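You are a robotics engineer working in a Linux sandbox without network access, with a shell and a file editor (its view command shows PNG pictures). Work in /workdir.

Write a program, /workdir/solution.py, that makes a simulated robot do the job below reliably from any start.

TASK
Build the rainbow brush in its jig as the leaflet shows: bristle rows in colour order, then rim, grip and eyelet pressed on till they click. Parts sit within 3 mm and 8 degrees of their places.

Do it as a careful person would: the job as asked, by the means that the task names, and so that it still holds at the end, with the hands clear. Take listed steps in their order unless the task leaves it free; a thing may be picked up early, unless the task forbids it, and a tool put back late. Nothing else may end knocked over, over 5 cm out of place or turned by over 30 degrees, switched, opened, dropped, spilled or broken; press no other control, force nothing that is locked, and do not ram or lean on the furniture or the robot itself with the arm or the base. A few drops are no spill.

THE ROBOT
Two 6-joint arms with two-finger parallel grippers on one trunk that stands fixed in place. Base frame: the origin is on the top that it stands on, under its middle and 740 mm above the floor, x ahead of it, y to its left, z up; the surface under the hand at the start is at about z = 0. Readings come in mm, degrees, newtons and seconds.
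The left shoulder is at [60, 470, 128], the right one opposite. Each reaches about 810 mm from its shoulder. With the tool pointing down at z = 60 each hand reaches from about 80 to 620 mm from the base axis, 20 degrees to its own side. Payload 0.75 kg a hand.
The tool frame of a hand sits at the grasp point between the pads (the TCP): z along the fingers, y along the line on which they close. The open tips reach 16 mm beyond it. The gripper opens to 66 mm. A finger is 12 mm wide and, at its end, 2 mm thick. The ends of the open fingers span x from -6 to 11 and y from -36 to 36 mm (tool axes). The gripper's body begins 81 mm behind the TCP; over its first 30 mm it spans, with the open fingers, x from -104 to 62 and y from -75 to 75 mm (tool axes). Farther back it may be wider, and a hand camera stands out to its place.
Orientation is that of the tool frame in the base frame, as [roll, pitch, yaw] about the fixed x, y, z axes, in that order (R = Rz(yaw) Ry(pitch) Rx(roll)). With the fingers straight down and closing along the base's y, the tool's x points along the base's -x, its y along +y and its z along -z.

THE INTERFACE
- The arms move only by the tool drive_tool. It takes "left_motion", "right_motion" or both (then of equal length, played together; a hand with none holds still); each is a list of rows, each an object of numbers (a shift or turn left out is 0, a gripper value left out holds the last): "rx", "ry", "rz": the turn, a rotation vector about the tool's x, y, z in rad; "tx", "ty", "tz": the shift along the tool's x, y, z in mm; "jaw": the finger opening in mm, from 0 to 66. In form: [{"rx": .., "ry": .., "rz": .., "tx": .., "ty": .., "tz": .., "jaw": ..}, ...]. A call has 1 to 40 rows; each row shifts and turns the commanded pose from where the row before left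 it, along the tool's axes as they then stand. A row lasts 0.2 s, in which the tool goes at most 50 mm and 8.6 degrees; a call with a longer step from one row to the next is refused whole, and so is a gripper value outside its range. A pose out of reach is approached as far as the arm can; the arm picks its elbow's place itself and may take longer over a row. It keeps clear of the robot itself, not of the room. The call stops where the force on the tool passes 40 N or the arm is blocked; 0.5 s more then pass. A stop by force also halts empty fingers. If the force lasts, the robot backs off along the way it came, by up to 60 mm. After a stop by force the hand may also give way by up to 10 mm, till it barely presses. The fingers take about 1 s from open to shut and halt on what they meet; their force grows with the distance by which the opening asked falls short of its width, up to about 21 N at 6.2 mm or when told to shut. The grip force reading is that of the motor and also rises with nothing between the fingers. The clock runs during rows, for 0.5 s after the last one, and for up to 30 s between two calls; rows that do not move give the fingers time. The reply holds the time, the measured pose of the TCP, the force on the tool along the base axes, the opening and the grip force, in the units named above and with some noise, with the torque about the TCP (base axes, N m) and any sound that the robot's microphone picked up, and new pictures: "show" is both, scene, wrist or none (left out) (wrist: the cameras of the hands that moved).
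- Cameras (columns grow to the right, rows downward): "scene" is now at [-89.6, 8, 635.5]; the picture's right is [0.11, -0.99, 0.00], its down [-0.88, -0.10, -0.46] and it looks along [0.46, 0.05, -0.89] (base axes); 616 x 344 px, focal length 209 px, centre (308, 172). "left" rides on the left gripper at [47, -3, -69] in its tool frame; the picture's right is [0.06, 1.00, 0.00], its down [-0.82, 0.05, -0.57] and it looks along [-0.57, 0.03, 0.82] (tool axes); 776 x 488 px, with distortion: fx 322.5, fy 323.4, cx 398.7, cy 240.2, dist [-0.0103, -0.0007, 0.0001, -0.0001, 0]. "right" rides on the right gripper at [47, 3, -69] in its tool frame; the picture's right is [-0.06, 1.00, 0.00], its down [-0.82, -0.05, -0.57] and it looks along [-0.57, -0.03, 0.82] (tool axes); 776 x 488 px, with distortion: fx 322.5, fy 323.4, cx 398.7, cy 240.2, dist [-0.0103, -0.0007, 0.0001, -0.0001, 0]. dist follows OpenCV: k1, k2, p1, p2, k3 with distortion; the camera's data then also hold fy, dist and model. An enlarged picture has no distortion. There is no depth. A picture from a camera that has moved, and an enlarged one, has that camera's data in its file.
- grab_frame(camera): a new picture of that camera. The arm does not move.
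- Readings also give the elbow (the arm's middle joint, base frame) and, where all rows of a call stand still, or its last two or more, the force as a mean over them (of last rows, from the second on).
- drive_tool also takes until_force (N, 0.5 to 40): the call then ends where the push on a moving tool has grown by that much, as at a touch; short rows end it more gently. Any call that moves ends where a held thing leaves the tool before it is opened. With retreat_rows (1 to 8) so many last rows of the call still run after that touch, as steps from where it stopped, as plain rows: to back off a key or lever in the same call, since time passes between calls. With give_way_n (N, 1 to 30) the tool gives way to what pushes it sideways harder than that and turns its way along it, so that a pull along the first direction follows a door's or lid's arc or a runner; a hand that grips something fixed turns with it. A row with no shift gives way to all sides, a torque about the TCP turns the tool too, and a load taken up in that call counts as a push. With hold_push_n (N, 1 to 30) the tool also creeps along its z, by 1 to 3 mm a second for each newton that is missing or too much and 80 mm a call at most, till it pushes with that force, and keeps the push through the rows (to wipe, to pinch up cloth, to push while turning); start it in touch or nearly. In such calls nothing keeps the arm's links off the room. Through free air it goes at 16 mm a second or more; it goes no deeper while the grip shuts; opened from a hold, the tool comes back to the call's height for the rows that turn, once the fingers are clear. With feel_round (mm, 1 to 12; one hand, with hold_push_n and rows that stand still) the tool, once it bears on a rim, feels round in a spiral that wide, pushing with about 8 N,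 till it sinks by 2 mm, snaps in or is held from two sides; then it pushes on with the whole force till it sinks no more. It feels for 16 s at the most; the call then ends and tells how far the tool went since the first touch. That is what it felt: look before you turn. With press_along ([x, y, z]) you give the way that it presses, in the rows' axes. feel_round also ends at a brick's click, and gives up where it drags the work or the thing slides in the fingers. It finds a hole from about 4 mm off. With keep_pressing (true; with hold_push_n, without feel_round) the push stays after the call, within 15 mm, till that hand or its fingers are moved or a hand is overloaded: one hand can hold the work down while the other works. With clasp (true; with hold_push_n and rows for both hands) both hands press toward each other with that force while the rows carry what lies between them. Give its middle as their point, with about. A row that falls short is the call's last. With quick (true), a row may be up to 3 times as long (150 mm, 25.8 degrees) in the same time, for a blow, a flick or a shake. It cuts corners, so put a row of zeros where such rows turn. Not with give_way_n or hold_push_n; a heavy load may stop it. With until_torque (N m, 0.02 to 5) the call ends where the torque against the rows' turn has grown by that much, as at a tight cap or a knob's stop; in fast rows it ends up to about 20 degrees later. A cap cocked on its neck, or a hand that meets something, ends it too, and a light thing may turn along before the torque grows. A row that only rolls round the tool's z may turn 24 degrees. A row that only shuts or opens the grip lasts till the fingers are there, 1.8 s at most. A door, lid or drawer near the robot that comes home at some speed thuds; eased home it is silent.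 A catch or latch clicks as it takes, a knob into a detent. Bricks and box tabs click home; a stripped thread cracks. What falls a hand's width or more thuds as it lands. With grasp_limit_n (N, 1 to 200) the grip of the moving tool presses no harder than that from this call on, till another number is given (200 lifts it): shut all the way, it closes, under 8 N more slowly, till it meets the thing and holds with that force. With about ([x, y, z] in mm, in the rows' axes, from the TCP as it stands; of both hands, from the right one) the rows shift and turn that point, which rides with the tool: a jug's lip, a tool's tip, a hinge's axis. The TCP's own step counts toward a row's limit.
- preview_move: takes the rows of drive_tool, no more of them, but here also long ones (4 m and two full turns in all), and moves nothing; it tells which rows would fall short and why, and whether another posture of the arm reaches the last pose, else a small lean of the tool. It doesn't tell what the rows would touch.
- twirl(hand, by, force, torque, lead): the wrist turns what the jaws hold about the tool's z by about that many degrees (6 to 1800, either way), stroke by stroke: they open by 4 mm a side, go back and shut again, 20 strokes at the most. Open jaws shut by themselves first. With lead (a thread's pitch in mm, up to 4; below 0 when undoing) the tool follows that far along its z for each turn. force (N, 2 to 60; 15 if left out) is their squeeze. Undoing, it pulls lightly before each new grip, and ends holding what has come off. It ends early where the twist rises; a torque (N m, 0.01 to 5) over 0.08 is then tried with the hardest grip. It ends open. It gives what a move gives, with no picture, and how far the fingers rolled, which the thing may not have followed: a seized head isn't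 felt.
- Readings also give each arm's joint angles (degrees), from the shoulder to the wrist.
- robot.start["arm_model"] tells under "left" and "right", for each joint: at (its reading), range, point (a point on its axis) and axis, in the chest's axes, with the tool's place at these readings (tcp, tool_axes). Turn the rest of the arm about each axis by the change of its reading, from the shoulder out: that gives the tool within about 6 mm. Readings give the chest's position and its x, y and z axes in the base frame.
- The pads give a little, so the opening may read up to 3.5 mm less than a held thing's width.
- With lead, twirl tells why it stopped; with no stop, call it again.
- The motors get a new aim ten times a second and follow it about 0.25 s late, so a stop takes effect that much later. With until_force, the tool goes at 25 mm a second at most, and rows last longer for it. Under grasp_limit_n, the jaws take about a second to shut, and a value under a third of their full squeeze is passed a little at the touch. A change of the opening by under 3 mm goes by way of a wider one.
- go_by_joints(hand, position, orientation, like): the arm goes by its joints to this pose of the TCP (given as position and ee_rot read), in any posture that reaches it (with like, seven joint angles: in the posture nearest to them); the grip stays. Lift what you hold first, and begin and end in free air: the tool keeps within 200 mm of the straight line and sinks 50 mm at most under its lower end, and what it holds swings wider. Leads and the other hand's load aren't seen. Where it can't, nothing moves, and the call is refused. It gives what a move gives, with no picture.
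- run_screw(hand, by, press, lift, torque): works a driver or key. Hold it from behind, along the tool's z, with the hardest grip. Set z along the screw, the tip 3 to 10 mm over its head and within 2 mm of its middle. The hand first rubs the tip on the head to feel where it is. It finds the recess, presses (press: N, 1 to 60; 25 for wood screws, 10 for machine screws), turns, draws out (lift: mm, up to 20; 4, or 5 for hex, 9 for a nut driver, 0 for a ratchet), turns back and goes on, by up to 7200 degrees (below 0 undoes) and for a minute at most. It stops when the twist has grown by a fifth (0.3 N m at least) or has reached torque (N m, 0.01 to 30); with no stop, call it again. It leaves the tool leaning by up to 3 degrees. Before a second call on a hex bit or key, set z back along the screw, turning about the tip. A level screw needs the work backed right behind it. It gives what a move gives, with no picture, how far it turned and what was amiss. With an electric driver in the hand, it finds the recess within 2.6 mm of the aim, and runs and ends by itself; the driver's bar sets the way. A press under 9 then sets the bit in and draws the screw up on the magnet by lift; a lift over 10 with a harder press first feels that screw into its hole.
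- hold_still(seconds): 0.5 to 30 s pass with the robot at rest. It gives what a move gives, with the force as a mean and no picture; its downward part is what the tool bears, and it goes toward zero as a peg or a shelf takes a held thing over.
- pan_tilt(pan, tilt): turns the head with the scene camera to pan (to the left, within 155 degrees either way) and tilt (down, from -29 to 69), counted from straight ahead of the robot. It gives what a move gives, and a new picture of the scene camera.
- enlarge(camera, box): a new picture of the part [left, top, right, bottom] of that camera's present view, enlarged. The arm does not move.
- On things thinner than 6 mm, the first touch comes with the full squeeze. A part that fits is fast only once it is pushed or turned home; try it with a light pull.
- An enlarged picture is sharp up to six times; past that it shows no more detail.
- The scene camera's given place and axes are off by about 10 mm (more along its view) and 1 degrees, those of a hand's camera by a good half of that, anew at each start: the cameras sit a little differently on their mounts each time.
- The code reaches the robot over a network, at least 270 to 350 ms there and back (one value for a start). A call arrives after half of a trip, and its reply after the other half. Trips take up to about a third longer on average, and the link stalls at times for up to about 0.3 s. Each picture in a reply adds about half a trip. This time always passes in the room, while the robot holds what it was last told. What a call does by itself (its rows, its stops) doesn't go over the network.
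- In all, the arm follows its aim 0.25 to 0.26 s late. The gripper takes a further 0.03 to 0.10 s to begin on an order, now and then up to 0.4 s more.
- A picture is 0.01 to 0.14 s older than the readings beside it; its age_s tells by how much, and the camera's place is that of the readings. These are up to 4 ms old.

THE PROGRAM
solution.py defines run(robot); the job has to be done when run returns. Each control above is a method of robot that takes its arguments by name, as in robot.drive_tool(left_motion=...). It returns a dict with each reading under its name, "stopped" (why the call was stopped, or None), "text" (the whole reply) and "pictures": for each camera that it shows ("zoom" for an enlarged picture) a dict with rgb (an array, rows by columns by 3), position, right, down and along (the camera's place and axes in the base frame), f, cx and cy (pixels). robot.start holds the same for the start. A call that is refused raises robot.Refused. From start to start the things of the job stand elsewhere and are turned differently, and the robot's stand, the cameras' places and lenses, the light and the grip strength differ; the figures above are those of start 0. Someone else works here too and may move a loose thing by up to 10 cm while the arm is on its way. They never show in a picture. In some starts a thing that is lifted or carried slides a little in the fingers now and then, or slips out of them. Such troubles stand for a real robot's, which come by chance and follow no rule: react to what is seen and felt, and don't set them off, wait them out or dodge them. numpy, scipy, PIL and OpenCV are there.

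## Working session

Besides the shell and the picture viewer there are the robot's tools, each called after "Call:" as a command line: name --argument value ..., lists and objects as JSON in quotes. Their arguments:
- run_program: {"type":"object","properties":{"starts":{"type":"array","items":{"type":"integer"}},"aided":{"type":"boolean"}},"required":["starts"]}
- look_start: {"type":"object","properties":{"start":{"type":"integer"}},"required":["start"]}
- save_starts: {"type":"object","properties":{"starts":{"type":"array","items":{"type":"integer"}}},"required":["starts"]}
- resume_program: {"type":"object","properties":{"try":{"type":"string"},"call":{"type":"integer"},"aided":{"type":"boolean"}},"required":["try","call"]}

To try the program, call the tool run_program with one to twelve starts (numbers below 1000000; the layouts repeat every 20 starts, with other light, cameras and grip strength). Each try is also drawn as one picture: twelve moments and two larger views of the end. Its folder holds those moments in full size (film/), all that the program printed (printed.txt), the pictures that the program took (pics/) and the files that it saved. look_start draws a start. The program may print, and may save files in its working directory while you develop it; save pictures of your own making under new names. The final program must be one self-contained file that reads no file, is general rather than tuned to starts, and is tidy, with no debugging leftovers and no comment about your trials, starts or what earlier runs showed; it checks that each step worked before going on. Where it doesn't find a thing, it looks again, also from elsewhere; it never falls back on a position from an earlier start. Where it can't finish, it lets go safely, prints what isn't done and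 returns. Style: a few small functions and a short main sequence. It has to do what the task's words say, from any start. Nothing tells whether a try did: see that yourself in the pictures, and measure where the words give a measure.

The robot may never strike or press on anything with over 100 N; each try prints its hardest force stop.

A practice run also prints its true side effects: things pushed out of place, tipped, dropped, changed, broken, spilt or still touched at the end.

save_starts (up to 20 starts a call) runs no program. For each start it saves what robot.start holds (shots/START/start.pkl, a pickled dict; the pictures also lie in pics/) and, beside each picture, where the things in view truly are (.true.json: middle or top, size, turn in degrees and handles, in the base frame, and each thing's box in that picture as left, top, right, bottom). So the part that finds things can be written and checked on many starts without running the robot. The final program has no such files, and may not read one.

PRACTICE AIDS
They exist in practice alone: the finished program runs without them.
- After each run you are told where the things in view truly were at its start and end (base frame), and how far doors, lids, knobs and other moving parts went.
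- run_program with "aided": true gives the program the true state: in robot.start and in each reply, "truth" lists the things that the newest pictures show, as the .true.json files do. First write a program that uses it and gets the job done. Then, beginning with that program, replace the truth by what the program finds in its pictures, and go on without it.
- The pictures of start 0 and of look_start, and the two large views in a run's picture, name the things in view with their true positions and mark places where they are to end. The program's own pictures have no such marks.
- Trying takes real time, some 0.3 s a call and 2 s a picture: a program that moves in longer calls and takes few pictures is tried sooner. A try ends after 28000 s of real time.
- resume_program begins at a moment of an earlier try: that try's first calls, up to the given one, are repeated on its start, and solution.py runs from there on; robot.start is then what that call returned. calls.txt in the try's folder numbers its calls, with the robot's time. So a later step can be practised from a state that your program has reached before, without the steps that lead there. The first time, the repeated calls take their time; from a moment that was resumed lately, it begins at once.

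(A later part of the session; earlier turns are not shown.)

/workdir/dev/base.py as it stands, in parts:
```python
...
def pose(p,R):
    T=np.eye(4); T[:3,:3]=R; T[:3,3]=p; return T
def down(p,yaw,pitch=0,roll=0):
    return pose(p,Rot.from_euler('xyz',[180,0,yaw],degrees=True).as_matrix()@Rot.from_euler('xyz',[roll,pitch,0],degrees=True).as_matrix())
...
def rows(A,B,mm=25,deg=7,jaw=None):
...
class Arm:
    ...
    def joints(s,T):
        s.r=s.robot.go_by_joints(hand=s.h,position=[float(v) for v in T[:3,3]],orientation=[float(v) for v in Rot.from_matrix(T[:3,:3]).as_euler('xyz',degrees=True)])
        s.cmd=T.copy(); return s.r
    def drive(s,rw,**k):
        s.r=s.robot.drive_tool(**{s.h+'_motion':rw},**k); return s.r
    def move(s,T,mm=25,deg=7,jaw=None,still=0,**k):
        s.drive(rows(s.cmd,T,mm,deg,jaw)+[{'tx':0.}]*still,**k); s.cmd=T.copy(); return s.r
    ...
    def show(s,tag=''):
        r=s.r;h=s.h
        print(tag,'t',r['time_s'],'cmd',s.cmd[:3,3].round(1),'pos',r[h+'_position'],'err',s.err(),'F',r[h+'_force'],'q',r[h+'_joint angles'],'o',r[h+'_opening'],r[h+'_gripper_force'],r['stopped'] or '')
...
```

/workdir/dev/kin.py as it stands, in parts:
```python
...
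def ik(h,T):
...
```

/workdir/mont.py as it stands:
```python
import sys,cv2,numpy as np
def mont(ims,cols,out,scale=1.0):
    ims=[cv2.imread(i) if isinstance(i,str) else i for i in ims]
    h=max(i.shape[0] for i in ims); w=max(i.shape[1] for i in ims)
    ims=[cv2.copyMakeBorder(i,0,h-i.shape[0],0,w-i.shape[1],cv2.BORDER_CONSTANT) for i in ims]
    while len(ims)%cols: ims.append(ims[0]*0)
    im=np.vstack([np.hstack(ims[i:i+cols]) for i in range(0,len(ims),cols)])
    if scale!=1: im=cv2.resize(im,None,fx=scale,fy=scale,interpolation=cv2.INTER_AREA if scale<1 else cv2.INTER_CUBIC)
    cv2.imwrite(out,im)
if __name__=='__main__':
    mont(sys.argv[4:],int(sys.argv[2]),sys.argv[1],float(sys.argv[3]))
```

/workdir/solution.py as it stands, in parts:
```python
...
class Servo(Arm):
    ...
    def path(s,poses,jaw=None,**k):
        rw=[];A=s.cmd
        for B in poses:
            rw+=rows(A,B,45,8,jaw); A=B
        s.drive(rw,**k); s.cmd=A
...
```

```bash
cd /workdir; ls; ls dev runs; wc -l dev/*.py; cat dev/base.py dev/kin.py
```

```text
dev
mont.py
pics
runs
shots
solution.py
start0
v
dev:
an1.py
an2.py
an3.py
an4.py
base.py
cal1.pkl
cal1.py
cal2.pkl
cal2.py
col.py
e1.py
e2.py
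kin.py
prt.py
servo.py
trk.py
vis.py

runs:
002_start1
003_start12
004_start12
005_start0
006_start0
007_start0
   17 dev/an1.py
    6 dev/an2.py
   20 dev/an3.py
   29 dev/an4.py
   51 dev/base.py
   34 dev/cal1.py
   43 dev/cal2.py
   16 dev/col.py
   15 dev/e1.py
   47 dev/e2.py
   26 dev/kin.py
   60 dev/prt.py
   24 dev/servo.py
   97 dev/trk.py
   25 dev/vis.py
  510 total
import numpy as np, pickle, time, cv2
from scipy.spatial.transform import Rotation as Rot
LOG=[]
class Rec:
    def __init__(s, robot): s.r=robot; s.start=robot.start; s.Refused=robot.Refused; LOG.append(('start',{},strip(robot.start)))
    def __getattr__(s,n):
        f=getattr(s.r,n)
        def g(**k):
            r=f(**k); LOG.append((n,k,strip(r))); return r
        return g
def strip(r):
    r=dict(r)
    if 'pictures' in r: r['pictures']={k:{a:b for a,b in v.items() if a!='rgb'} for k,v in r['pictures'].items()}
    return r
def dump():
    pickle.dump(LOG,open('log.pkl','wb'))
def pose(p,R):
    T=np.eye(4); T[:3,:3]=R; T[:3,3]=p; return T
def down(p,yaw,pitch=0,roll=0):
    return pose(p,Rot.from_euler('xyz',[180,0,yaw],degrees=True).as_matrix()@Rot.from_euler('xyz',[roll,pitch,0],degrees=True).as_matrix())
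def rd(r,h): return pose(r[h+'_position'],Rot.from_euler('xyz',r[h+'_ee_rot'],degrees=True).as_matrix())
def rows(A,B,mm=25,deg=7,jaw=None):
    rv=Rot.from_matrix(A[:3,:3].T@B[:3,:3]).as_rotvec(); d=B[:3,3]-A[:3,3]
    n=int(max(1,np.ceil(np.linalg.norm(d)/mm),np.ceil(np.degrees(np.linalg.norm(rv))/deg)))
    out=[]
    for i in range(n):
        R=A[:3,:3]@Rot.from_rotvec(rv*i/n).as_matrix()
        t=R.T@d/n
        row=dict(zip(('rx','ry','rz','tx','ty','tz'),map(float,[*(rv/n),*t])))
        if jaw is not None: row['jaw']=float(jaw)
        out.append(row)
    return out
class Arm:
    def __init__(s,robot,h): s.robot=robot; s.h=h; s.r=robot.start; s.cmd=None
    def joints(s,T):
        s.r=s.robot.go_by_joints(hand=s.h,position=[float(v) for v in T[:3,3]],orientation=[float(v) for v in Rot.from_matrix(T[:3,:3]).as_euler('xyz',degrees=True)])
        s.cmd=T.copy(); return s.r
    def drive(s,rw,**k):
        s.r=s.robot.drive_tool(**{s.h+'_motion':rw},**k); return s.r
    def move(s,T,mm=25,deg=7,jaw=None,still=0,**k):
        s.drive(rows(s.cmd,T,mm,deg,jaw)+[{'tx':0.}]*still,**k); s.cmd=T.copy(); return s.r
    def err(s):
        M=rd(s.r,s.h)
        return np.r_[M[:3,3]-s.cmd[:3,3], Rot.from_matrix(M[:3,:3]@s.cmd[:3,:3].T).as_rotvec(degrees=True)].round(2)
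    def show(s,tag=''):
        r=s.r;h=s.h
        print(tag,'t',r['time_s'],'cmd',s.cmd[:3,3].round(1),'pos',r[h+'_position'],'err',s.err(),'F',r[h+'_force'],'q',r[h+'_joint angles'],'o',r[h+'_opening'],r[h+'_gripper_force'],r['stopped'] or '')
def run(robot):
    np.set_printoptions(suppress=True,linewidth=200)
    try: main(Rec(robot))
    finally: dump()
import numpy as np
from scipy.spatial.transform import Rotation as Rot
SH={'left':np.array([60,470,128.]),'right':np.array([60,-470,128.])}
SG={'left':np.array([-1,1,1,-1,1,-1.]),'right':np.ones(6)}
def Ry(a): c,s=np.cos(a),np.sin(a); return np.array([[c,0,s],[0,1,0],[-s,0,c]])
def Rz(a): c,s=np.cos(a),np.sin(a); return np.array([[c,-s,0],[s,c,0],[0,0,1]])
def fk(h,q,full=False):
    q=np.radians(q)
    R0=Rz(q[0]); R1=R0@Ry(q[1]); e=SH[h]+R1@[60,0,300]; R2=R1@Ry(q[2]); w=e+R2@[0,0,300]
    R3=R2@Rz(q[3]); R4=R3@Ry(q[4]); R5=R4@Rz(q[5])
    T=np.eye(4); T[:3,:3]=R5; T[:3,3]=w+R5@[0,0,200]
    if full: return T,[(SH[h],R0[:,2]),(SH[h],R1[:,1]),(e,R2[:,1]),(w,R3[:,2]),(w,R4[:,1]),(w,R5[:,2])]
    return T
def ik(h,T):
    w=T[:3,3]-200*T[:3,2]-SH[h]
    q0=np.arctan2(w[1],w[0]); r=np.hypot(w[0],w[1]); d=np.linalg.norm(w); L=np.hypot(60,300); a0=np.arctan2(60,300)
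    c=(d*d-L*L-300**2)/(2*L*300)
    if abs(c)>1: return np.full(6,np.nan)
    b=np.arccos(c)
    q1=np.arctan2(r,w[2])-np.arctan2(300*np.sin(b),L+300*np.cos(b))-a0; q2=b+a0
    M=(Rz(q0)@Ry(q1+q2)).T@T[:3,:3]
    return np.degrees([q0,q1,q2,np.arctan2(M[1,2],M[0,2]),np.arccos(M[2,2]),np.arctan2(M[2,1],-M[2,0])])
def jac(h,q):
    T,ax=fk(h,q,True)
    return np.array([np.r_[np.cross(a,T[:3,3]-p),a] for p,a in ax]).T
def qread(r,h): return np.array(r[h+'_joint angles'])[[0,1,3,4,5,6]]*SG[h]
```

```bash
cd /workdir; cat dev/vis.py dev/trk.py dev/prt.py
```

```text
import json,numpy as np,cv2
from scipy.spatial.transform import Rotation as Rot
def load(path):
    p=json.load(open(path[:-4]+'.json')); p['rgb']=cv2.imread(path)[...,::-1].copy(); return p
def campose(p):
    R=np.array([p['right'],p['down'],p['along']]).T
    T=np.eye(4); T[:3,:3]=Rot.from_matrix(R).as_matrix(); T[:3,3]=p['position']; return T
def xf(T,P): return np.asarray(P)@T[:3,:3].T+T[:3,3]
def proj(p,X):
    u=X[...,:2]/np.maximum(X[...,2:],1e-3)
    if 'dist' in p:
        r2=np.minimum((u*u).sum(-1,keepdims=True),4); u=u*(1+p['dist'][0]*r2+p['dist'][1]*r2*r2)
    return u*[p['f'],p.get('fy',p['f'])]+[p['cx']-.5,p['cy']-.5]
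def rectify(p,T,xr,yr,z,s):
    xs=np.arange(xr[0],xr[1],1/s); ys=np.arange(yr[1],yr[0],-1/s)
    X,Y=np.meshgrid(xs,ys); uv=proj(p,xf(T,np.stack([X,Y,X*0+z],-1))).astype(np.float32)
    im=cv2.remap(p['rgb'],uv[...,0],uv[...,1],cv2.INTER_CUBIC)[...,::-1].copy()
    for x in range(int(np.ceil(xr[0]/10))*10,int(xr[1]),10):
        u=int((x-xr[0])*s); cv2.line(im,(u,0),(u,8),(0,255,255)); cv2.putText(im,str(x),(u-10,22),0,.35,(0,255,255))
    for y in range(int(np.ceil(yr[0]/10))*10,int(yr[1]),10):
        v=int((yr[1]-y)*s); cv2.line(im,(0,v),(8,v),(0,255,255)); cv2.putText(im,str(y),(10,v+4),0,.35,(0,255,255))
    return im
def planar(x,y,yaw,z=0):
    T=np.eye(4); T[:3,:3]=Rot.from_euler('z',yaw,degrees=True).as_matrix(); T[:3,3]=x,y,z; return T
inv=np.linalg.inv
import numpy as np, cv2
from scipy.spatial.transform import Rotation as Rot
from vis import *
def oval(a,b,n,k=96,cx=0,cy=0):
    t=np.arange(k)*2*np.pi/k; c,s=np.cos(t),np.sin(t)
    return np.c_[cx+a*np.sign(c)*abs(c)**(2/n),cy+b*np.sign(s)*abs(s)**(2/n)]
def loop(xy,z):
    P=np.c_[xy,np.full(len(xy),z)]; return P,np.roll(P,-1,0)-np.roll(P,1,0)
def line(a,b,z,k,trim=.06):
    t=np.linspace(trim,1-trim,k)[:,None]; a=np.r_[a,z]; b=np.r_[b,z]
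    return a+(b-a)*t,np.tile(b-a,(k,1))
def rect(cx,w,l,z,kw,kl):
    c=[(cx-w/2,-l/2),(cx+w/2,-l/2),(cx+w/2,l/2),(cx-w/2,l/2)]
    E=[line(c[i],c[(i+1)%4],z,(kw,kl)[i%2],1.2/(w,l)[i%2]) for i in range(4)]
    return np.vstack([e[0] for e in E]),np.vstack([e[1] for e in E])
def frame(p,T,P,D):
    X=xf(T,P); uv=proj(p,X); t=proj(p,X+1e-2*(D/np.linalg.norm(D,axis=1,keepdims=True))@T[:3,:3].T)-uv
    t/=np.linalg.norm(t,axis=1,keepdims=True)+1e-12
    return X,uv,np.c_[-t[:,1],t[:,0]]
def profiles(img,uv,n,r):
    s=np.arange(-r-2,r+3,dtype=np.float32); t=np.c_[-n[:,1],n[:,0]]
    acc=0
    for o in (-1.2,0,1.2):
        m=((uv+o*t)[:,None]+s[None,:,None]*n[:,None]).astype(np.float32)
        acc=acc+cv2.remap(img,m[...,0],m[...,1],cv2.INTER_LINEAR,borderMode=cv2.BORDER_REPLICATE)
    return acc/3
def peaks(g,r,w=None):
    s=np.arange(g.shape[1])-(g.shape[1]-1)/2
    loc=(g[:,1:-1]>=g[:,:-2])&(g[:,1:-1]>=g[:,2:])
    sc=np.where(loc,np.sqrt(np.maximum(g[:,1:-1],0))*np.exp(-.5*(s[1:-1]/(.8*r))**2),0)
    if w is not None: sc=sc*w[:,1:-1]
    i=sc.argmax(1)+1; k=np.arange(len(g)); a,b,c=g[k,i-1],g[k,i],g[k,i+1]
    d=s[i]+np.clip(.5*(a-c)/np.minimum(a-2*b+c,-1e-6),-.5,.5)
    return d,np.where(sc.max(1)>0,b,0)
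def solve(p,T,P,uv,n,w,scale,prior=None):
    c=P.mean(0)
    for it in range(4):
        X=xf(T,P); r=((uv-proj(p,X))*n).sum(1)
        G=p['f']/X[:,2:]*np.c_[n,-(n*X[:,:2]).sum(1)/X[:,2]]
        C=xf(T,c); J=np.c_[G,np.cross(X-C,G)]
        W=w/(1+(r/scale)**2)**2/scale**2
        H=J.T@(J*W[:,None]); x=np.linalg.solve(H+np.diag([1/10**2]*3+[1/.1**2]*3),J.T@(W*r))
        R=Rot.from_rotvec(x[3:]).as_matrix(); U=np.eye(4); U[:3,:3]=R; U[:3,3]=C+x[:3]-R@C; T=U@T
    return T,r
JP=dict(hx=54,pitch=14,sw=9.6,l0=29.6,l1=37.6,l2=42.6,l3=44.6,a1=56,b1=25,n1=2.6,a2=62,b2=29,n2=2.6,zh=20,hw=13,px=-52,pl=60.6,pw=15.6,ex=-100,er=5.3,PL=137,PW=44,zp=8,ox=0,oy=0,sx=126,sy=33,sr=4,zs=11)
def jig_edges(m):
    E=[]
    def add(e,sign,tag,keep=None):
        P,D=e
        if keep is not None: k=keep(P); P,D=P[k],D[k]
        E.append((P,D,np.full(len(P),sign),np.full(len(P),tag)))
    for k in range(7): add(rect(m['hx']+m['pitch']*(k-3),m['sw'],m['l%d'%min(k,6-k)],24,5,18),1,k)
    add(loop(oval(m['a1'],m['b1'],m['n1'],96,m['hx']),24),0,7)
    P,D=loop(oval(m['a2'],m['b2'],m['n2'],96,m['hx']),m['zh']); k=abs(np.arange(96)-48)>8; add((P[k],D[k]),0,8)
    for s in (1,-1): add(line((-105,s*m['hw']),(-8,s*m['hw']),m['zh'],30),0,9)
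    add(rect(m['px'],m['pl'],m['pw'],m['zh'],24,7),1,10)
    add(loop(oval(m['er'],m['er'],2,24,m['ex']),m['zh']),1,11)
    P,D=rect(0,2*m['PL'],2*m['PW'],m['zp'],50,16); k=np.ones(len(P),bool); k[[0,49,50,65,66,115,116,131]]=False
    add((P[k]+[m['ox'],m['oy'],0],D[k]),-1,12)
    return [np.concatenate(a) for a in zip(*E)]
def logim(p):
    g=cv2.GaussianBlur(p['rgb'].astype(np.float32).mean(2),(0,0),.8); return np.sqrt(g+5)
def inside(p,uv,m=4):
    h,w=p['rgb'].shape[:2]; return (uv[:,0]>m)&(uv[:,0]<w-m)&(uv[:,1]>m)&(uv[:,1]<h-m)
def measure(p,img,T,P,D,S,r):
    X,uv,n=frame(p,T,P,D)
    pr=profiles(img,uv,n,r); g=pr[:,2:]-pr[:,:-2]
    g=np.where(S[:,None]==0,abs(g),g*S[:,None])
    d,st=peaks(g,r)
    w=inside(p,uv)*(X[:,2]>20)*np.clip((st-.08)/.25,0,1)
    return uv+d[:,None]*n,n,w
def coarse(p,img,T,P,D,S,R=70):
    im=cv2.resize(cv2.GaussianBlur(img,(0,0),2),None,fx=1/3,fy=1/3,interpolation=cv2.INTER_AREA)
    gx,gy=[np.pad(cv2.Sobel(im,-1,i,1-i,ksize=3)/8,200) for i in (1,0)]
    best=(-1,)
    sh=np.arange(-R//3,R//3+1)
    for rot in (-5,-2.5,0,2.5,5):
        for sc in (.92,.96,1,1.04,1.08):
            U=planar(0,0,rot)@T; U[2,3]+=(sc-1)*p['depth']
            X,uv,n=frame(p,U,P,D); k=inside(p,uv,-40)&(X[:,2]>20); uv=((uv[k]+.5)/3-.5).round().astype(int)+200; n=n[k]
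            iy=uv[:,1,None,None]+sh[None,:,None]; ix=uv[:,0,None,None]+sh[None,None,:]
            g=gx[iy,ix]*n[:,0,None,None]+gy[iy,ix]*n[:,1,None,None]
            g=np.where(S[k,None,None]==0,abs(g),g*S[k,None,None])
            s=np.clip(g,-.3,.3).sum(0); i,j=np.unravel_index(s.argmax(),s.shape)
            if s.max()>best[0]: best=(s.max(),U,sh[j]*3,sh[i]*3)
    _,U,du,dv=best
    X,uv,n=frame(p,U,P,D); k=inside(p,uv)&(X[:,2]>20)
    from scipy.optimize import least_squares
    def f(x): return (proj(p,X[k]@Rot.from_rotvec([x[0],x[1],0]).as_matrix().T)-uv[k]-[du,dv]).ravel()
    x=least_squares(f,[0,0]).x; V=np.eye(4); V[:3,:3]=Rot.from_rotvec([*x,0]).as_matrix()
    return V@U
def draw(p,T,P,w=None,k=1,im=None):
    if im is None: im=cv2.resize(p['rgb'][...,::-1],None,fx=k,fy=k,interpolation=cv2.INTER_CUBIC)
    X=xf(T,P)
    for i,(u,v) in enumerate((proj(p,X)+.5)*k-.5):
        if X[i,2]>10 and 0<=u<im.shape[1]-1 and 0<=v<im.shape[0]-1: cv2.circle(im,(int(u*16),int(v*16)),12,(0,0,255) if w is None or w[i]>.3 else (255,128,0),-1,cv2.LINE_AA,4)
    return im
from trk import *
def ring(r,z,k=24,cx=0,cy=0,ph=0):
    t=np.arange(k)*2*np.pi/k+ph; return np.c_[cx+r*np.cos(t),cy+r*np.sin(t),np.full(k,z)]
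def rbox(w,l,h,r,z0=0):
    d=np.array([(i,j,k) for i in (0,1,2) for j in (0,1,2) for k in (0,1,2) if i+j+k],float); d/=np.linalg.norm(d,axis=1,keepdims=True)
    d=np.unique(d.round(6),axis=0)
    return np.vstack([np.array(s)*(np.array([w,l,h])/2-r+r*d) for s in [(i,j,k) for i in(1,-1) for j in(1,-1) for k in(1,-1)]])+[0,0,z0+h/2]
RP=dict(w=9,h=9,r=.8,bx=2.2,bp=5,r0=.95,r1=.7,zc=25.8,c0=1.15,c1=.95,H=28,dl=0)
def row(m,L,nb):
    S=[rbox(m['w'],L+m['dl'],m['h'],m['r'])]
    for x in (-m['bx'],m['bx']):
        for y in (np.arange(nb)-(nb-1)/2)*m['bp']:
            S.append(np.vstack([ring(m['r0'],m['h']-.3,6,x,y),ring(m['r1'],m['zc'],6,x,y)]))
            S.append(np.vstack([ring(m['c0'],m['zc'],6,x,y),ring(m['c1'],m['H'],6,x,y)]))
    return S
EP=dict(R=9,z0=6,z1=12.5,Rt=7.5,H=14,rs=5,rh=3)
def eyelet(m):
    return [np.vstack([ring(m['R'],m['z0'],32),ring(m['R'],m['z1'],32),ring(m['Rt'],m['H'],32)]),np.vstack([ring(m['rs'],0),ring(m['rs'],m['z0'])])]
MP=dict(a=62,b=29,n=3,ai=52,bi=19,ni=3,H=9,zi=4,ch=.6)
def rim(m,k=48):
    o=oval(m['a'],m['b'],m['n'],k); o2=oval(m['a']-m['ch'],m['b']-m['ch'],m['n'],k); i=oval(m['ai'],m['bi'],m['ni'],k)
    sec=np.stack([np.c_[o,np.zeros(k)],np.c_[o,np.full(k,m['H']-m['ch'])],np.c_[o2,np.full(k,m['H'])],np.c_[i,np.full(k,m['H'])],np.c_[i,np.full(k,m['zi'])]],1)
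    return [np.vstack([sec[j-1],sec[j]]) for j in range(k)]
def hulls(p,T,S):
    out=[]
    for V in S:
        uv=proj(p,xf(T,V)).astype(np.float32); i=cv2.convexHull(uv,returnPoints=False).ravel(); out.append((i,uv[i]))
    return out
def paint(p,H):
    m=np.zeros(p['rgb'].shape[:2],np.uint8)
    for i,uv in H: cv2.fillConvexPoly(m,np.clip(uv*16,-1e6,1e6).round().astype(np.int32),1,cv2.LINE_8,4)
    return m
def at(m,uv):
    return m[np.clip(uv[:,1].round().astype(int),0,m.shape[0]-1),np.clip(uv[:,0].round().astype(int),0,m.shape[1]-1)]
def silhouette(p,T,S,step=4):
    H=hulls(p,T,S); m=paint(p,H); I=[];F=[];off=0
    for V,(i,uv) in zip(S,H):
        d=np.linalg.norm(np.roll(uv,-1,0)-uv,axis=1); c=np.r_[0,np.cumsum(d)]; s=np.arange(step/2,c[-1],step)
        k=np.searchsorted(c,s,'right')-1; I.append(np.c_[i[k],np.roll(i,-1)[k]]+off); F.append((s-c[k])/d[k]); off+=len(V)
    I=np.vstack(I); F=np.concatenate(F)[:,None]; V=np.vstack(S); P=V[I[:,0]]*(1-F)+V[I[:,1]]*F; D=V[I[:,0]]-V[I[:,1]]
    X,uv,n=frame(p,T,P,D)
    k=(at(m,uv+1.6*n)==0)&(at(m,uv+3.5*n)==0)&inside(p,uv)
    return I[k],F[k],P[k],D[k]
def like(rgb,hue,tol,smin):
    hsv=cv2.cvtColor(rgb.astype(np.float32)/255,cv2.COLOR_RGB2HSV)
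    dh=abs((hsv[...,0]-hue+180)%360-180)
    return np.clip(2-dh/tol*1.0,0,1)*np.clip((hsv[...,1]-smin)/.12,0,1)
def colimg(p,hue,tol,smin):
    c=cv2.GaussianBlur(p['rgb'].astype(np.float32),(0,0),.7); return np.dstack([c,like(c,hue,tol,smin)])
def measure_part(p,img,T,P,D,r):
    X,uv,n=frame(p,T,P,D)
    pr=profiles(img,uv,n,r+1); g=np.linalg.norm(pr[:,3:-1,:3]-pr[:,1:-3,:3],axis=2); L=pr[...,3]
    d,st=peaks(g,r,(.15+L[:,:-4])*(1-.75*L[:,4:]))
    return uv+d[:,None]*n,n,np.clip((st-2)/8,0,1)
def blob_init(p,img,T,S):
    m=(img[...,3]>.5).astype(np.uint8); m=cv2.morphologyEx(m,cv2.MORPH_OPEN,np.ones((3,3))); k,lab,st,cen=cv2.connectedComponentsWithStats(m)
    c=proj(p,xf(T,np.vstack(S).mean(0))); i=1+np.argmax(st[1:,4]*np.exp(-(np.linalg.norm(cen[1:]-c,axis=1)/80)**2))
    for _ in range(3):
        M=cv2.moments(paint(p,hulls(p,T,S))); d=cen[i]-[M['m10']/M['m00'],M['m01']/M['m00']]; T=T.copy(); T[:2,3]+=d*T[2,3]/p['f']
    return T
```

```bash
cd /workdir; ls v | head -80; ls runs/007_start0/pics | head -80; cat dev/e2.py; cat dev/an4.py
```

```text
a.png
b.png
scene0.png
scene1.png
scene2.png
scene3.png
000_left.json
000_left.png
000_right.json
000_right.png
000_scene.json
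000_scene.png
214_zoom.json
214_zoom.png
217_zoom.json
217_zoom.png
221_zoom.json
221_zoom.png
224_zoom.json
224_zoom.png
227_zoom.json
227_zoom.png
231_zoom.json
231_zoom.png
234_zoom.json
234_zoom.png
237_zoom.json
237_zoom.png
241_zoom.json
241_zoom.png
244_zoom.json
244_zoom.png
249_zoom.json
249_zoom.png
253_zoom.json
253_zoom.png
256_zoom.json
256_zoom.png
259_zoom.json
259_zoom.png
263_zoom.json
263_zoom.png
268_zoom.json
268_zoom.png
271_zoom.json
271_zoom.png
275_zoom.json
275_zoom.png
278_zoom.json
278_zoom.png
281_zoom.json
281_zoom.png
287_zoom.json
287_zoom.png
290_zoom.json
290_zoom.png
293_zoom.json
293_zoom.png
296_zoom.json
296_zoom.png
302_zoom.json
302_zoom.png
305_zoom.json
305_zoom.png
309_zoom.json
309_zoom.png
def zoom(robot,h,u,v,k):
    w,hh=776/k/2,488/k/2
    u=min(max(u,w),776-w); v=min(max(v,hh),488-hh)
    return robot.enlarge(camera=h,box=[int(u-w),int(v-hh),int(u+w),int(v+hh)])
def look_at(P,yaw,pitch,dist,off=0):
    T=down([0,0,0],yaw,pitch)
    T[:3,3]=np.array(P)-T[:3,:3]@(np.array([47,0,-69])+dist*np.array([-.57,0,.82]))
    return T
def ok(h,T):
    q=ik(h,T); return np.all(np.isfinite(q)) and q[4]<123 and abs(q[5])<172
def main(robot):
    TR={t['name']:t for t in robot.start['truth']}
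    a=Servo(robot,'right')
    a.joints(down([370,-130,120],-90))
    T=down([370,-140,70],-90); a.goto(T)
    q0=ik('right',a.cmd)
    for j in (0,1,2,4):
        for sg in (1,-1):
            B=a.BAND[j]
            q=ik('right',a.cmd); q[j]+=sg*(2*B if sg<0 else B)*.7; a.path([fk('right',q)])
            out=[]
            for i in range(16):
                q[j]+=sg*.07; a.path([fk('right',q)]); out.append((q[j],a.q()[j]-q[j]))
            print('joint',j,sg,np.array(out)[:,1].round(2))
        a.path([fk('right',q0)])
    for mm in (2,5,12):
      for i in range(6):
        U=T.copy(); U[:3,3]+=[4,-4,28]; a.path([U]); 
        a.drive(rows(U,T,mm)+[{'tx':0.}]*2); a.cmd=T.copy(); print('rep',mm,a.err(),(a.q()-ik('right',T)).round(2))
    print('VIEWS',len(LOG))
    for P,yaws in (([370,-141,24],(-90,-135,180,135,90)),([370,-10,20],(90,135,180,-135,-90))):
        for y in yaws:
            for pt,d in ((0,150),):
                T=look_at(P,y,pt,d)
                if not ok('right',T): print('skip'); continue
                a.goto(T); a.step(T); zoom(robot,'right',388,240,2)
    for n in ('green bristle row','orange bristle row','hanging eyelet','brush rim'):
        print(n,len(LOG))
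        T=a.cmd.copy(); T[2,3]=130; a.goto(T)
        c=TR[n]['centre']; y0=TR[n]['yaw']
        q0=np.degrees(np.arctan2(c[1]+470,c[0]-60))
        ys=[y0+k*45 for k in range(8)]; ys=[(y-q0-180+180)%360-180 for y in ys]; ys=sorted(y+q0+180 for y in ys if abs(y)<100)
        for i,y in enumerate(ys):
            T=look_at(c,y,0,200 if n=='brush rim' else 150)
            if not ok('right',T): print('skip'); continue
            if i==0: T2=T.copy(); T2[2,3]=130; a.joints(T2)
            a.goto(T); a.step(T); zoom(robot,'right',388,240,1.8 if n=='brush rim' else 3 if 'row' in n else 4)
import sys,glob,pickle; sys.path.insert(0,'dev'); sys.path.insert(0,'.')
from vis import *; from kin import *; from base import pose,rd
from scipy.optimize import least_squares
np.set_printoptions(suppress=True,linewidth=200,precision=2)
m,V=pickle.load(open('dev/cal1.pkl','rb')); A,B=pickle.load(open('dev/cal2.pkl','rb'))
J=planar(370,-86,-90)
L=pickle.load(open('runs/007_start0/log.pkl','rb')); r=L[0][2]
M0=inv(rd(r,'right'))@campose(r['pictures']['right']); print(M0)
D=[(f,J,T) for i,(f,T) in enumerate(V) if i not in(19,20)]+A[5:]+B
obs=[]
for f,W,T in D:
    p=load(f); tool=campose(p)@inv(M0); obs.append((ik('right',tool),W@inv(T),f))
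def tw(x): return pose(x[:3],Rot.from_rotvec(x[3:6],degrees=True).as_matrix())
def grav(q):
    T,ax=fk('right',q,True); e=ax[2][0]; w=ax[3][0]; s=ax[0][0]
    ms=[((s+e)/2,.8),((e+w)/2,.7),(w+80*T[:3,2],.9)]
    return np.array([sum(m*np.cross(c-p,[0,0,-9.8e-3])@a for c,m in ms[(0,0,1,2,2,2)[j]:]) for j,(p,a) in enumerate(ax)])
def model(x,q,use):
    return fk('right',q+x[6:12]*use[0]+grav(q)*x[12:18]*use[1])@M0@tw(x[:6])
for use in ((0,0),(1,0),(1,1)):
    def f(x,k=.02):
        out=[]
        for q,C,_ in obs:
            E=model(x,q,use); P=C[:3,3]+150*C[:3,2]
            out.append(np.r_[xf(E@inv(C),P)-P,3*Rot.from_matrix(E[:3,:3]@C[:3,:3].T).as_rotvec(degrees=True)])
        return np.r_[np.ravel(out),x*k]
    s=least_squares(f,np.zeros(18),loss='soft_l1'); R=s.fun[:-18].reshape(-1,6)/[1,1,1,3,3,3]
    print(use,s.x,R.std(0))
for o,r in zip(obs,R): print(o[2][5:8],o[2][-12:],o[0].round(0),r)
```

View /workdir/start0/pics/000_scene.png

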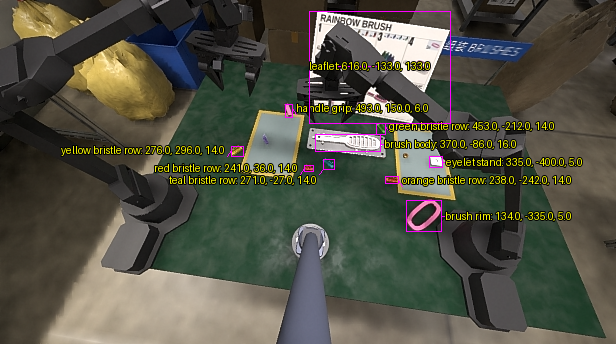

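View /workdir/start0/pics/000_right.png

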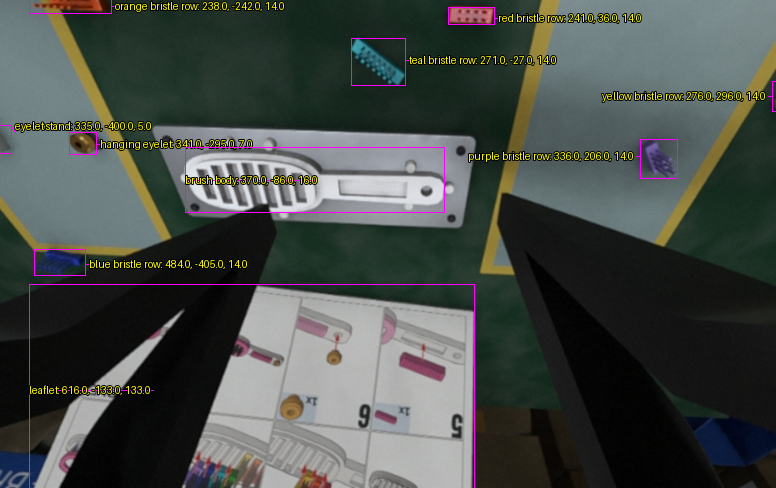

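```bash
cd /workdir; python3 - <<'E'
import re
s=open('dev/base.py').read()
old=s[s.index('def rows('):s.index('class Arm:')]
new='''def rows(A,B,mm=25,deg=7,jaw=None):
    rv=Rot.from_matrix(A[:3,:3].T@B[:3,:3]).as_rotvec(); d=B[:3,3]-A[:3,3]
    n=int(max(1,np.ceil(np.linalg.norm(d)/mm),np.ceil(np.degrees(np.linalg.norm(rv))/deg)))
    out=[]; C=A.copy()
    for i in range(1,n+1):
        G=pose(A[:3,3]+d*i/n,A[:3,:3]@Rot.from_rotvec(rv*i/n).as_matrix()); S=np.linalg.inv(C)@G
        t=S[:3,3].round(1); w=Rot.from_matrix(S[:3,:3]).as_rotvec().round(4); C=C@pose(t,Rot.from_rotvec(w).as_matrix())
        row=dict(zip(('rx','ry','rz','tx','ty','tz'),map(float,[*w,*t])))
        if jaw is not None: row['jaw']=float(jaw)
        out.append(row)
    return out
'''
open('dev/base.py','w').write(s.replace(old,new))
E
cat > dev/e3.py <<'E'
def zoom(robot,h,u,v,k):
    w,hh=776/k/2,488/k/2
    u=min(max(u,w),776-w); v=min(max(v,hh),488-hh)
    return robot.enlarge(camera=h,box=[int(u-w),int(v-hh),int(u+w),int(v+hh)])
def main(robot):
    R=Arm(robot,'right'); L=Arm(robot,'left')
    L.joints(down([250,300,200],180))
    R.joints(down([380,-290,60],-90))
    for j in (66,44,20,9,0):
        R.drive([{'jaw':j}]); R.show('jaw'); zoom(robot,'right',388,220,2)
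    R.joints(down([300,-50,100],180))
    # left camera looks along -y at the right fingers
    T=down([0,0,0],90,-45); 
    T[:3,3]=np.array([300,-50,105])-T[:3,:3]@(np.array([47,0,-69])+200*np.array([-.57,0,.82]))
    print(T,ik('left',T))
    L.joints(T); L.show('L')
    for y in (180,-135,-90,135):
        R.move(down([300,-50,100],y),jaw=20); R.show('R'); robot.grab_frame(camera='left'); zoom(robot,'left',398,230,3)
E
cat dev/base.py dev/kin.py dev/e3.py > solution.py
python3 - <<'E'
import sys; sys.path.insert(0,'/workdir/dev')
from base import *; from kin import *
np.set_printoptions(suppress=True,precision=1)
for p in (-45,-30,30):
    T=down([0,0,0],90,p); ax=T[:3,:3]@np.array([-.57,0,.82]); T[:3,3]=np.array([300,-50,105])-T[:3,:3]@(np.array([47,0,-69])+200*np.array([-.57,0,.82])); print(p,ax,T[:3,3],T[:3,2],ik('left',T))
E
```

```text
-45 [-0.  -1.  -0.2] [300.   64.6 124.8] [-0.  -0.7 -0.7] [-47.7   7.4 113.  -54.   36.   80.8]
-30 [-0.  -0.9 -0.4] [300.   55.5 153.8] [-0.  -0.5 -0.9] [-52.7   9.5  97.4 -23.   50.8  48.5]
30 [ 0.  -0.1 -1. ] [300.  -39.5 220.8] [ 0.   0.5 -0.9] [nan nan nan nan nan nan]
```

Call:
run_program --starts '[0]' --aided true

```text
start 0: the program ran to its end; ended at 33 s after 26 calls; force stops 0; side effects: none; picture: runs/008_start0/film.png
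truly, at the start (base frame, mm): red bristle row middle [241.0, 36.0, 14.0], turned 180.0 degrees; orange bristle row middle [238.0, -242.0, 14.0], turned 178.0 degrees; yellow bristle row middle [276.0, 296.0, 14.0], turned 49.0 degrees; green bristle row middle [453.0, -212.0, 14.0], turned -57.0 degrees; teal bristle row middle [271.0, -27.0, 14.0], turned 146.0 degrees; blue bristle row middle [484.0, -405.0, 14.0], turned 165.0 degrees; purple bristle row middle [336.0, 206.0, 14.0], turned -51.0 degrees; brush rim middle [134.0, -335.0, 5.0], turned 134.0 degrees; handle grip middle [493.0, 150.0, 6.0], turned -155.0 degrees; hanging eyelet middle [341.0, -295.0, 7.0], turned 63.0 degrees; brush body middle [370.0, -86.0, 16.0], turned -90.0 degrees; leaflet middle [616.0, -133.0, 133.0], turned -96.0 degrees; eyelet stand middle [335.0, -400.0, 5.0], turned -90.0 degrees
truly, at the end (base frame, mm): red bristle row middle [241.0, 36.0, 14.0], turned 180.0 degrees; orange bristle row middle [238.0, -242.0, 14.0], turned 178.0 degrees; yellow bristle row middle [276.0, 296.0, 14.0], turned 49.0 degrees; green bristle row middle [453.0, -212.0, 14.0], turned -57.0 degrees; teal bristle row middle [271.0, -27.0, 14.0], turned 146.0 degrees; brush rim middle [134.0, -335.0, 5.0], turned 134.0 degrees; hanging eyelet middle [341.0, -295.0, 7.0], turned 63.0 degrees; brush body middle [370.0, -86.0, 16.0], turned -90.0 degrees; leaflet middle [616.0, -133.0, 133.0], turned -96.0 degrees; eyelet stand middle [335.0, -400.0, 5.0], turned -90.0 degrees
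jaw t 5.2 cmd [ 380. -290.   60.] pos [377.3, -290.1, 50.8] err [-2.7  -0.1  -9.2  -0.8   1.3  -0.01] F [3.3, 3.5, -1.4] q [29.6, 11.2, 0.0, 111.1, -0.1, 59.2, -60.4] o 66.0 0.2 
jaw t 7.1 cmd [ 380. -290.   60.] pos [377.3, -290.3, 50.8] err [-2.7  -0.3  -9.2  -0.8   1.2  -0.01] F [3.9, 4.0, -0.9] q [29.6, 11.1, 0.0, 111.2, -0.1, 59.1, -60.4] o 44.1 0.0 
jaw t 9.1 cmd [ 380. -290.   60.] pos [377.3, -290.5, 50.6] err [-2.7  -0.5  -9.4  -0.8   1.2  -0.01] F [4.9, 1.7, -0.3] q [29.6, 11.1, 0.0, 111.3, -0.2, 59.1, -60.4] o 20.1 0.1 
jaw t 10.8 cmd [ 380. -290.   60.] pos [377.4, -290.8, 50.5] err [-2.6  -0.8  -9.5  -0.8   1.1   0.09] F [4.9, 2.6, -1.3] q [29.6, 11.1, 0.0, 111.4, -0.3, 59.0, -60.4] o 8.1 0.1 
jaw t 12.5 cmd [ 380. -290.   60.] pos [376.4, -291.0, 50.7] err [-3.6  -1.   -9.3  -0.9   1.4   0.09] F [1.6, 2.2, -0.9] q [29.6, 11.0, 0.0, 111.4, -0.2, 59.3, -60.4] o 0.0 16.1 
[[  0.           1.          -0.         300.        ]
 [  0.70710678  -0.          -0.70710678  64.55129855]
 [ -0.70710678   0.          -0.70710678 124.79898987]
 [  0.           0.           0.           1.        ]] [-47.72926476   7.3607766  112.99721694 -53.98870759  36.01439183  80.78857897]
L t 18.2 cmd [300.   64.6 124.8] pos [297.8, 69.8, 115.5] err [-2.2   5.25 -9.3   1.19  1.01 -0.08] F [-2.8, 3.5, 0.5] q [47.4, 7.9, 0.0, 113.8, 53.7, 36.4, -80.8] o 66.0 0.0 
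R t 19.8 cmd [300. -50. 100.] pos [298.9, -54.3, 91.3] err [-1.1  -4.3  -8.7  -1.1   0.6  -0.09] F [-1.2, -3.2, -0.5] q [60.1, 27.9, 0.0, 76.4, 0.0, 77.0, 60.1] o 20.1 0.0 
R t 23.1 cmd [300. -50. 100.] pos [299.1, -53.8, 90.7] err [-0.9  -3.8  -9.3  -1.41  0.71 -0.39] F [-0.7, -2.1, -0.1] q [60.1, 28.3, 0.0, 76.0, 0.0, 77.4, 15.5] o 20.1 0.0 
R t 26.4 cmd [300. -50. 100.] pos [299.6, -53.0, 90.5] err [-0.4  -3.   -9.5  -1.1   0.6  -0.51] F [0.7, 1.1, 1.7] q [60.1, 28.3, 0.0, 75.9, -0.1, 77.0, -29.4] o 20.1 0.0 
R t 32.2 cmd [300. -50. 100.] pos [299.2, -53.1, 90.3] err [-0.8  -3.1  -9.7  -1.2   0.63  0.3 ] F [0.1, 0.0, 0.9] q [60.2, 28.3, 0.0, 76.0, 0.0, 77.1, 104.8] o 20.1 0.0
```

```bash
cd /workdir; ls runs/008_start0/pics/*.png; python3 mont.py v/a.png 2 1 $(ls runs/008_start0/pics/*zoom.png | head -5); python3 mont.py v/b.png 2 1 $(ls runs/008_start0/pics/*.png | tail -8)
```

```text
runs/008_start0/pics/000_left.png
runs/008_start0/pics/000_right.png
runs/008_start0/pics/000_scene.png
runs/008_start0/pics/005_zoom.png
runs/008_start0/pics/007_zoom.png
runs/008_start0/pics/009_zoom.png
runs/008_start0/pics/012_zoom.png
runs/008_start0/pics/014_zoom.png
runs/008_start0/pics/019_left.png
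runs/008_start0/pics/020_zoom.png
runs/008_start0/pics/022_left.png
runs/008_start0/pics/024_zoom.png
runs/008_start0/pics/026_left.png
runs/008_start0/pics/027_zoom.png
runs/008_start0/pics/030_left.png
runs/008_start0/pics/031_zoom.png
```

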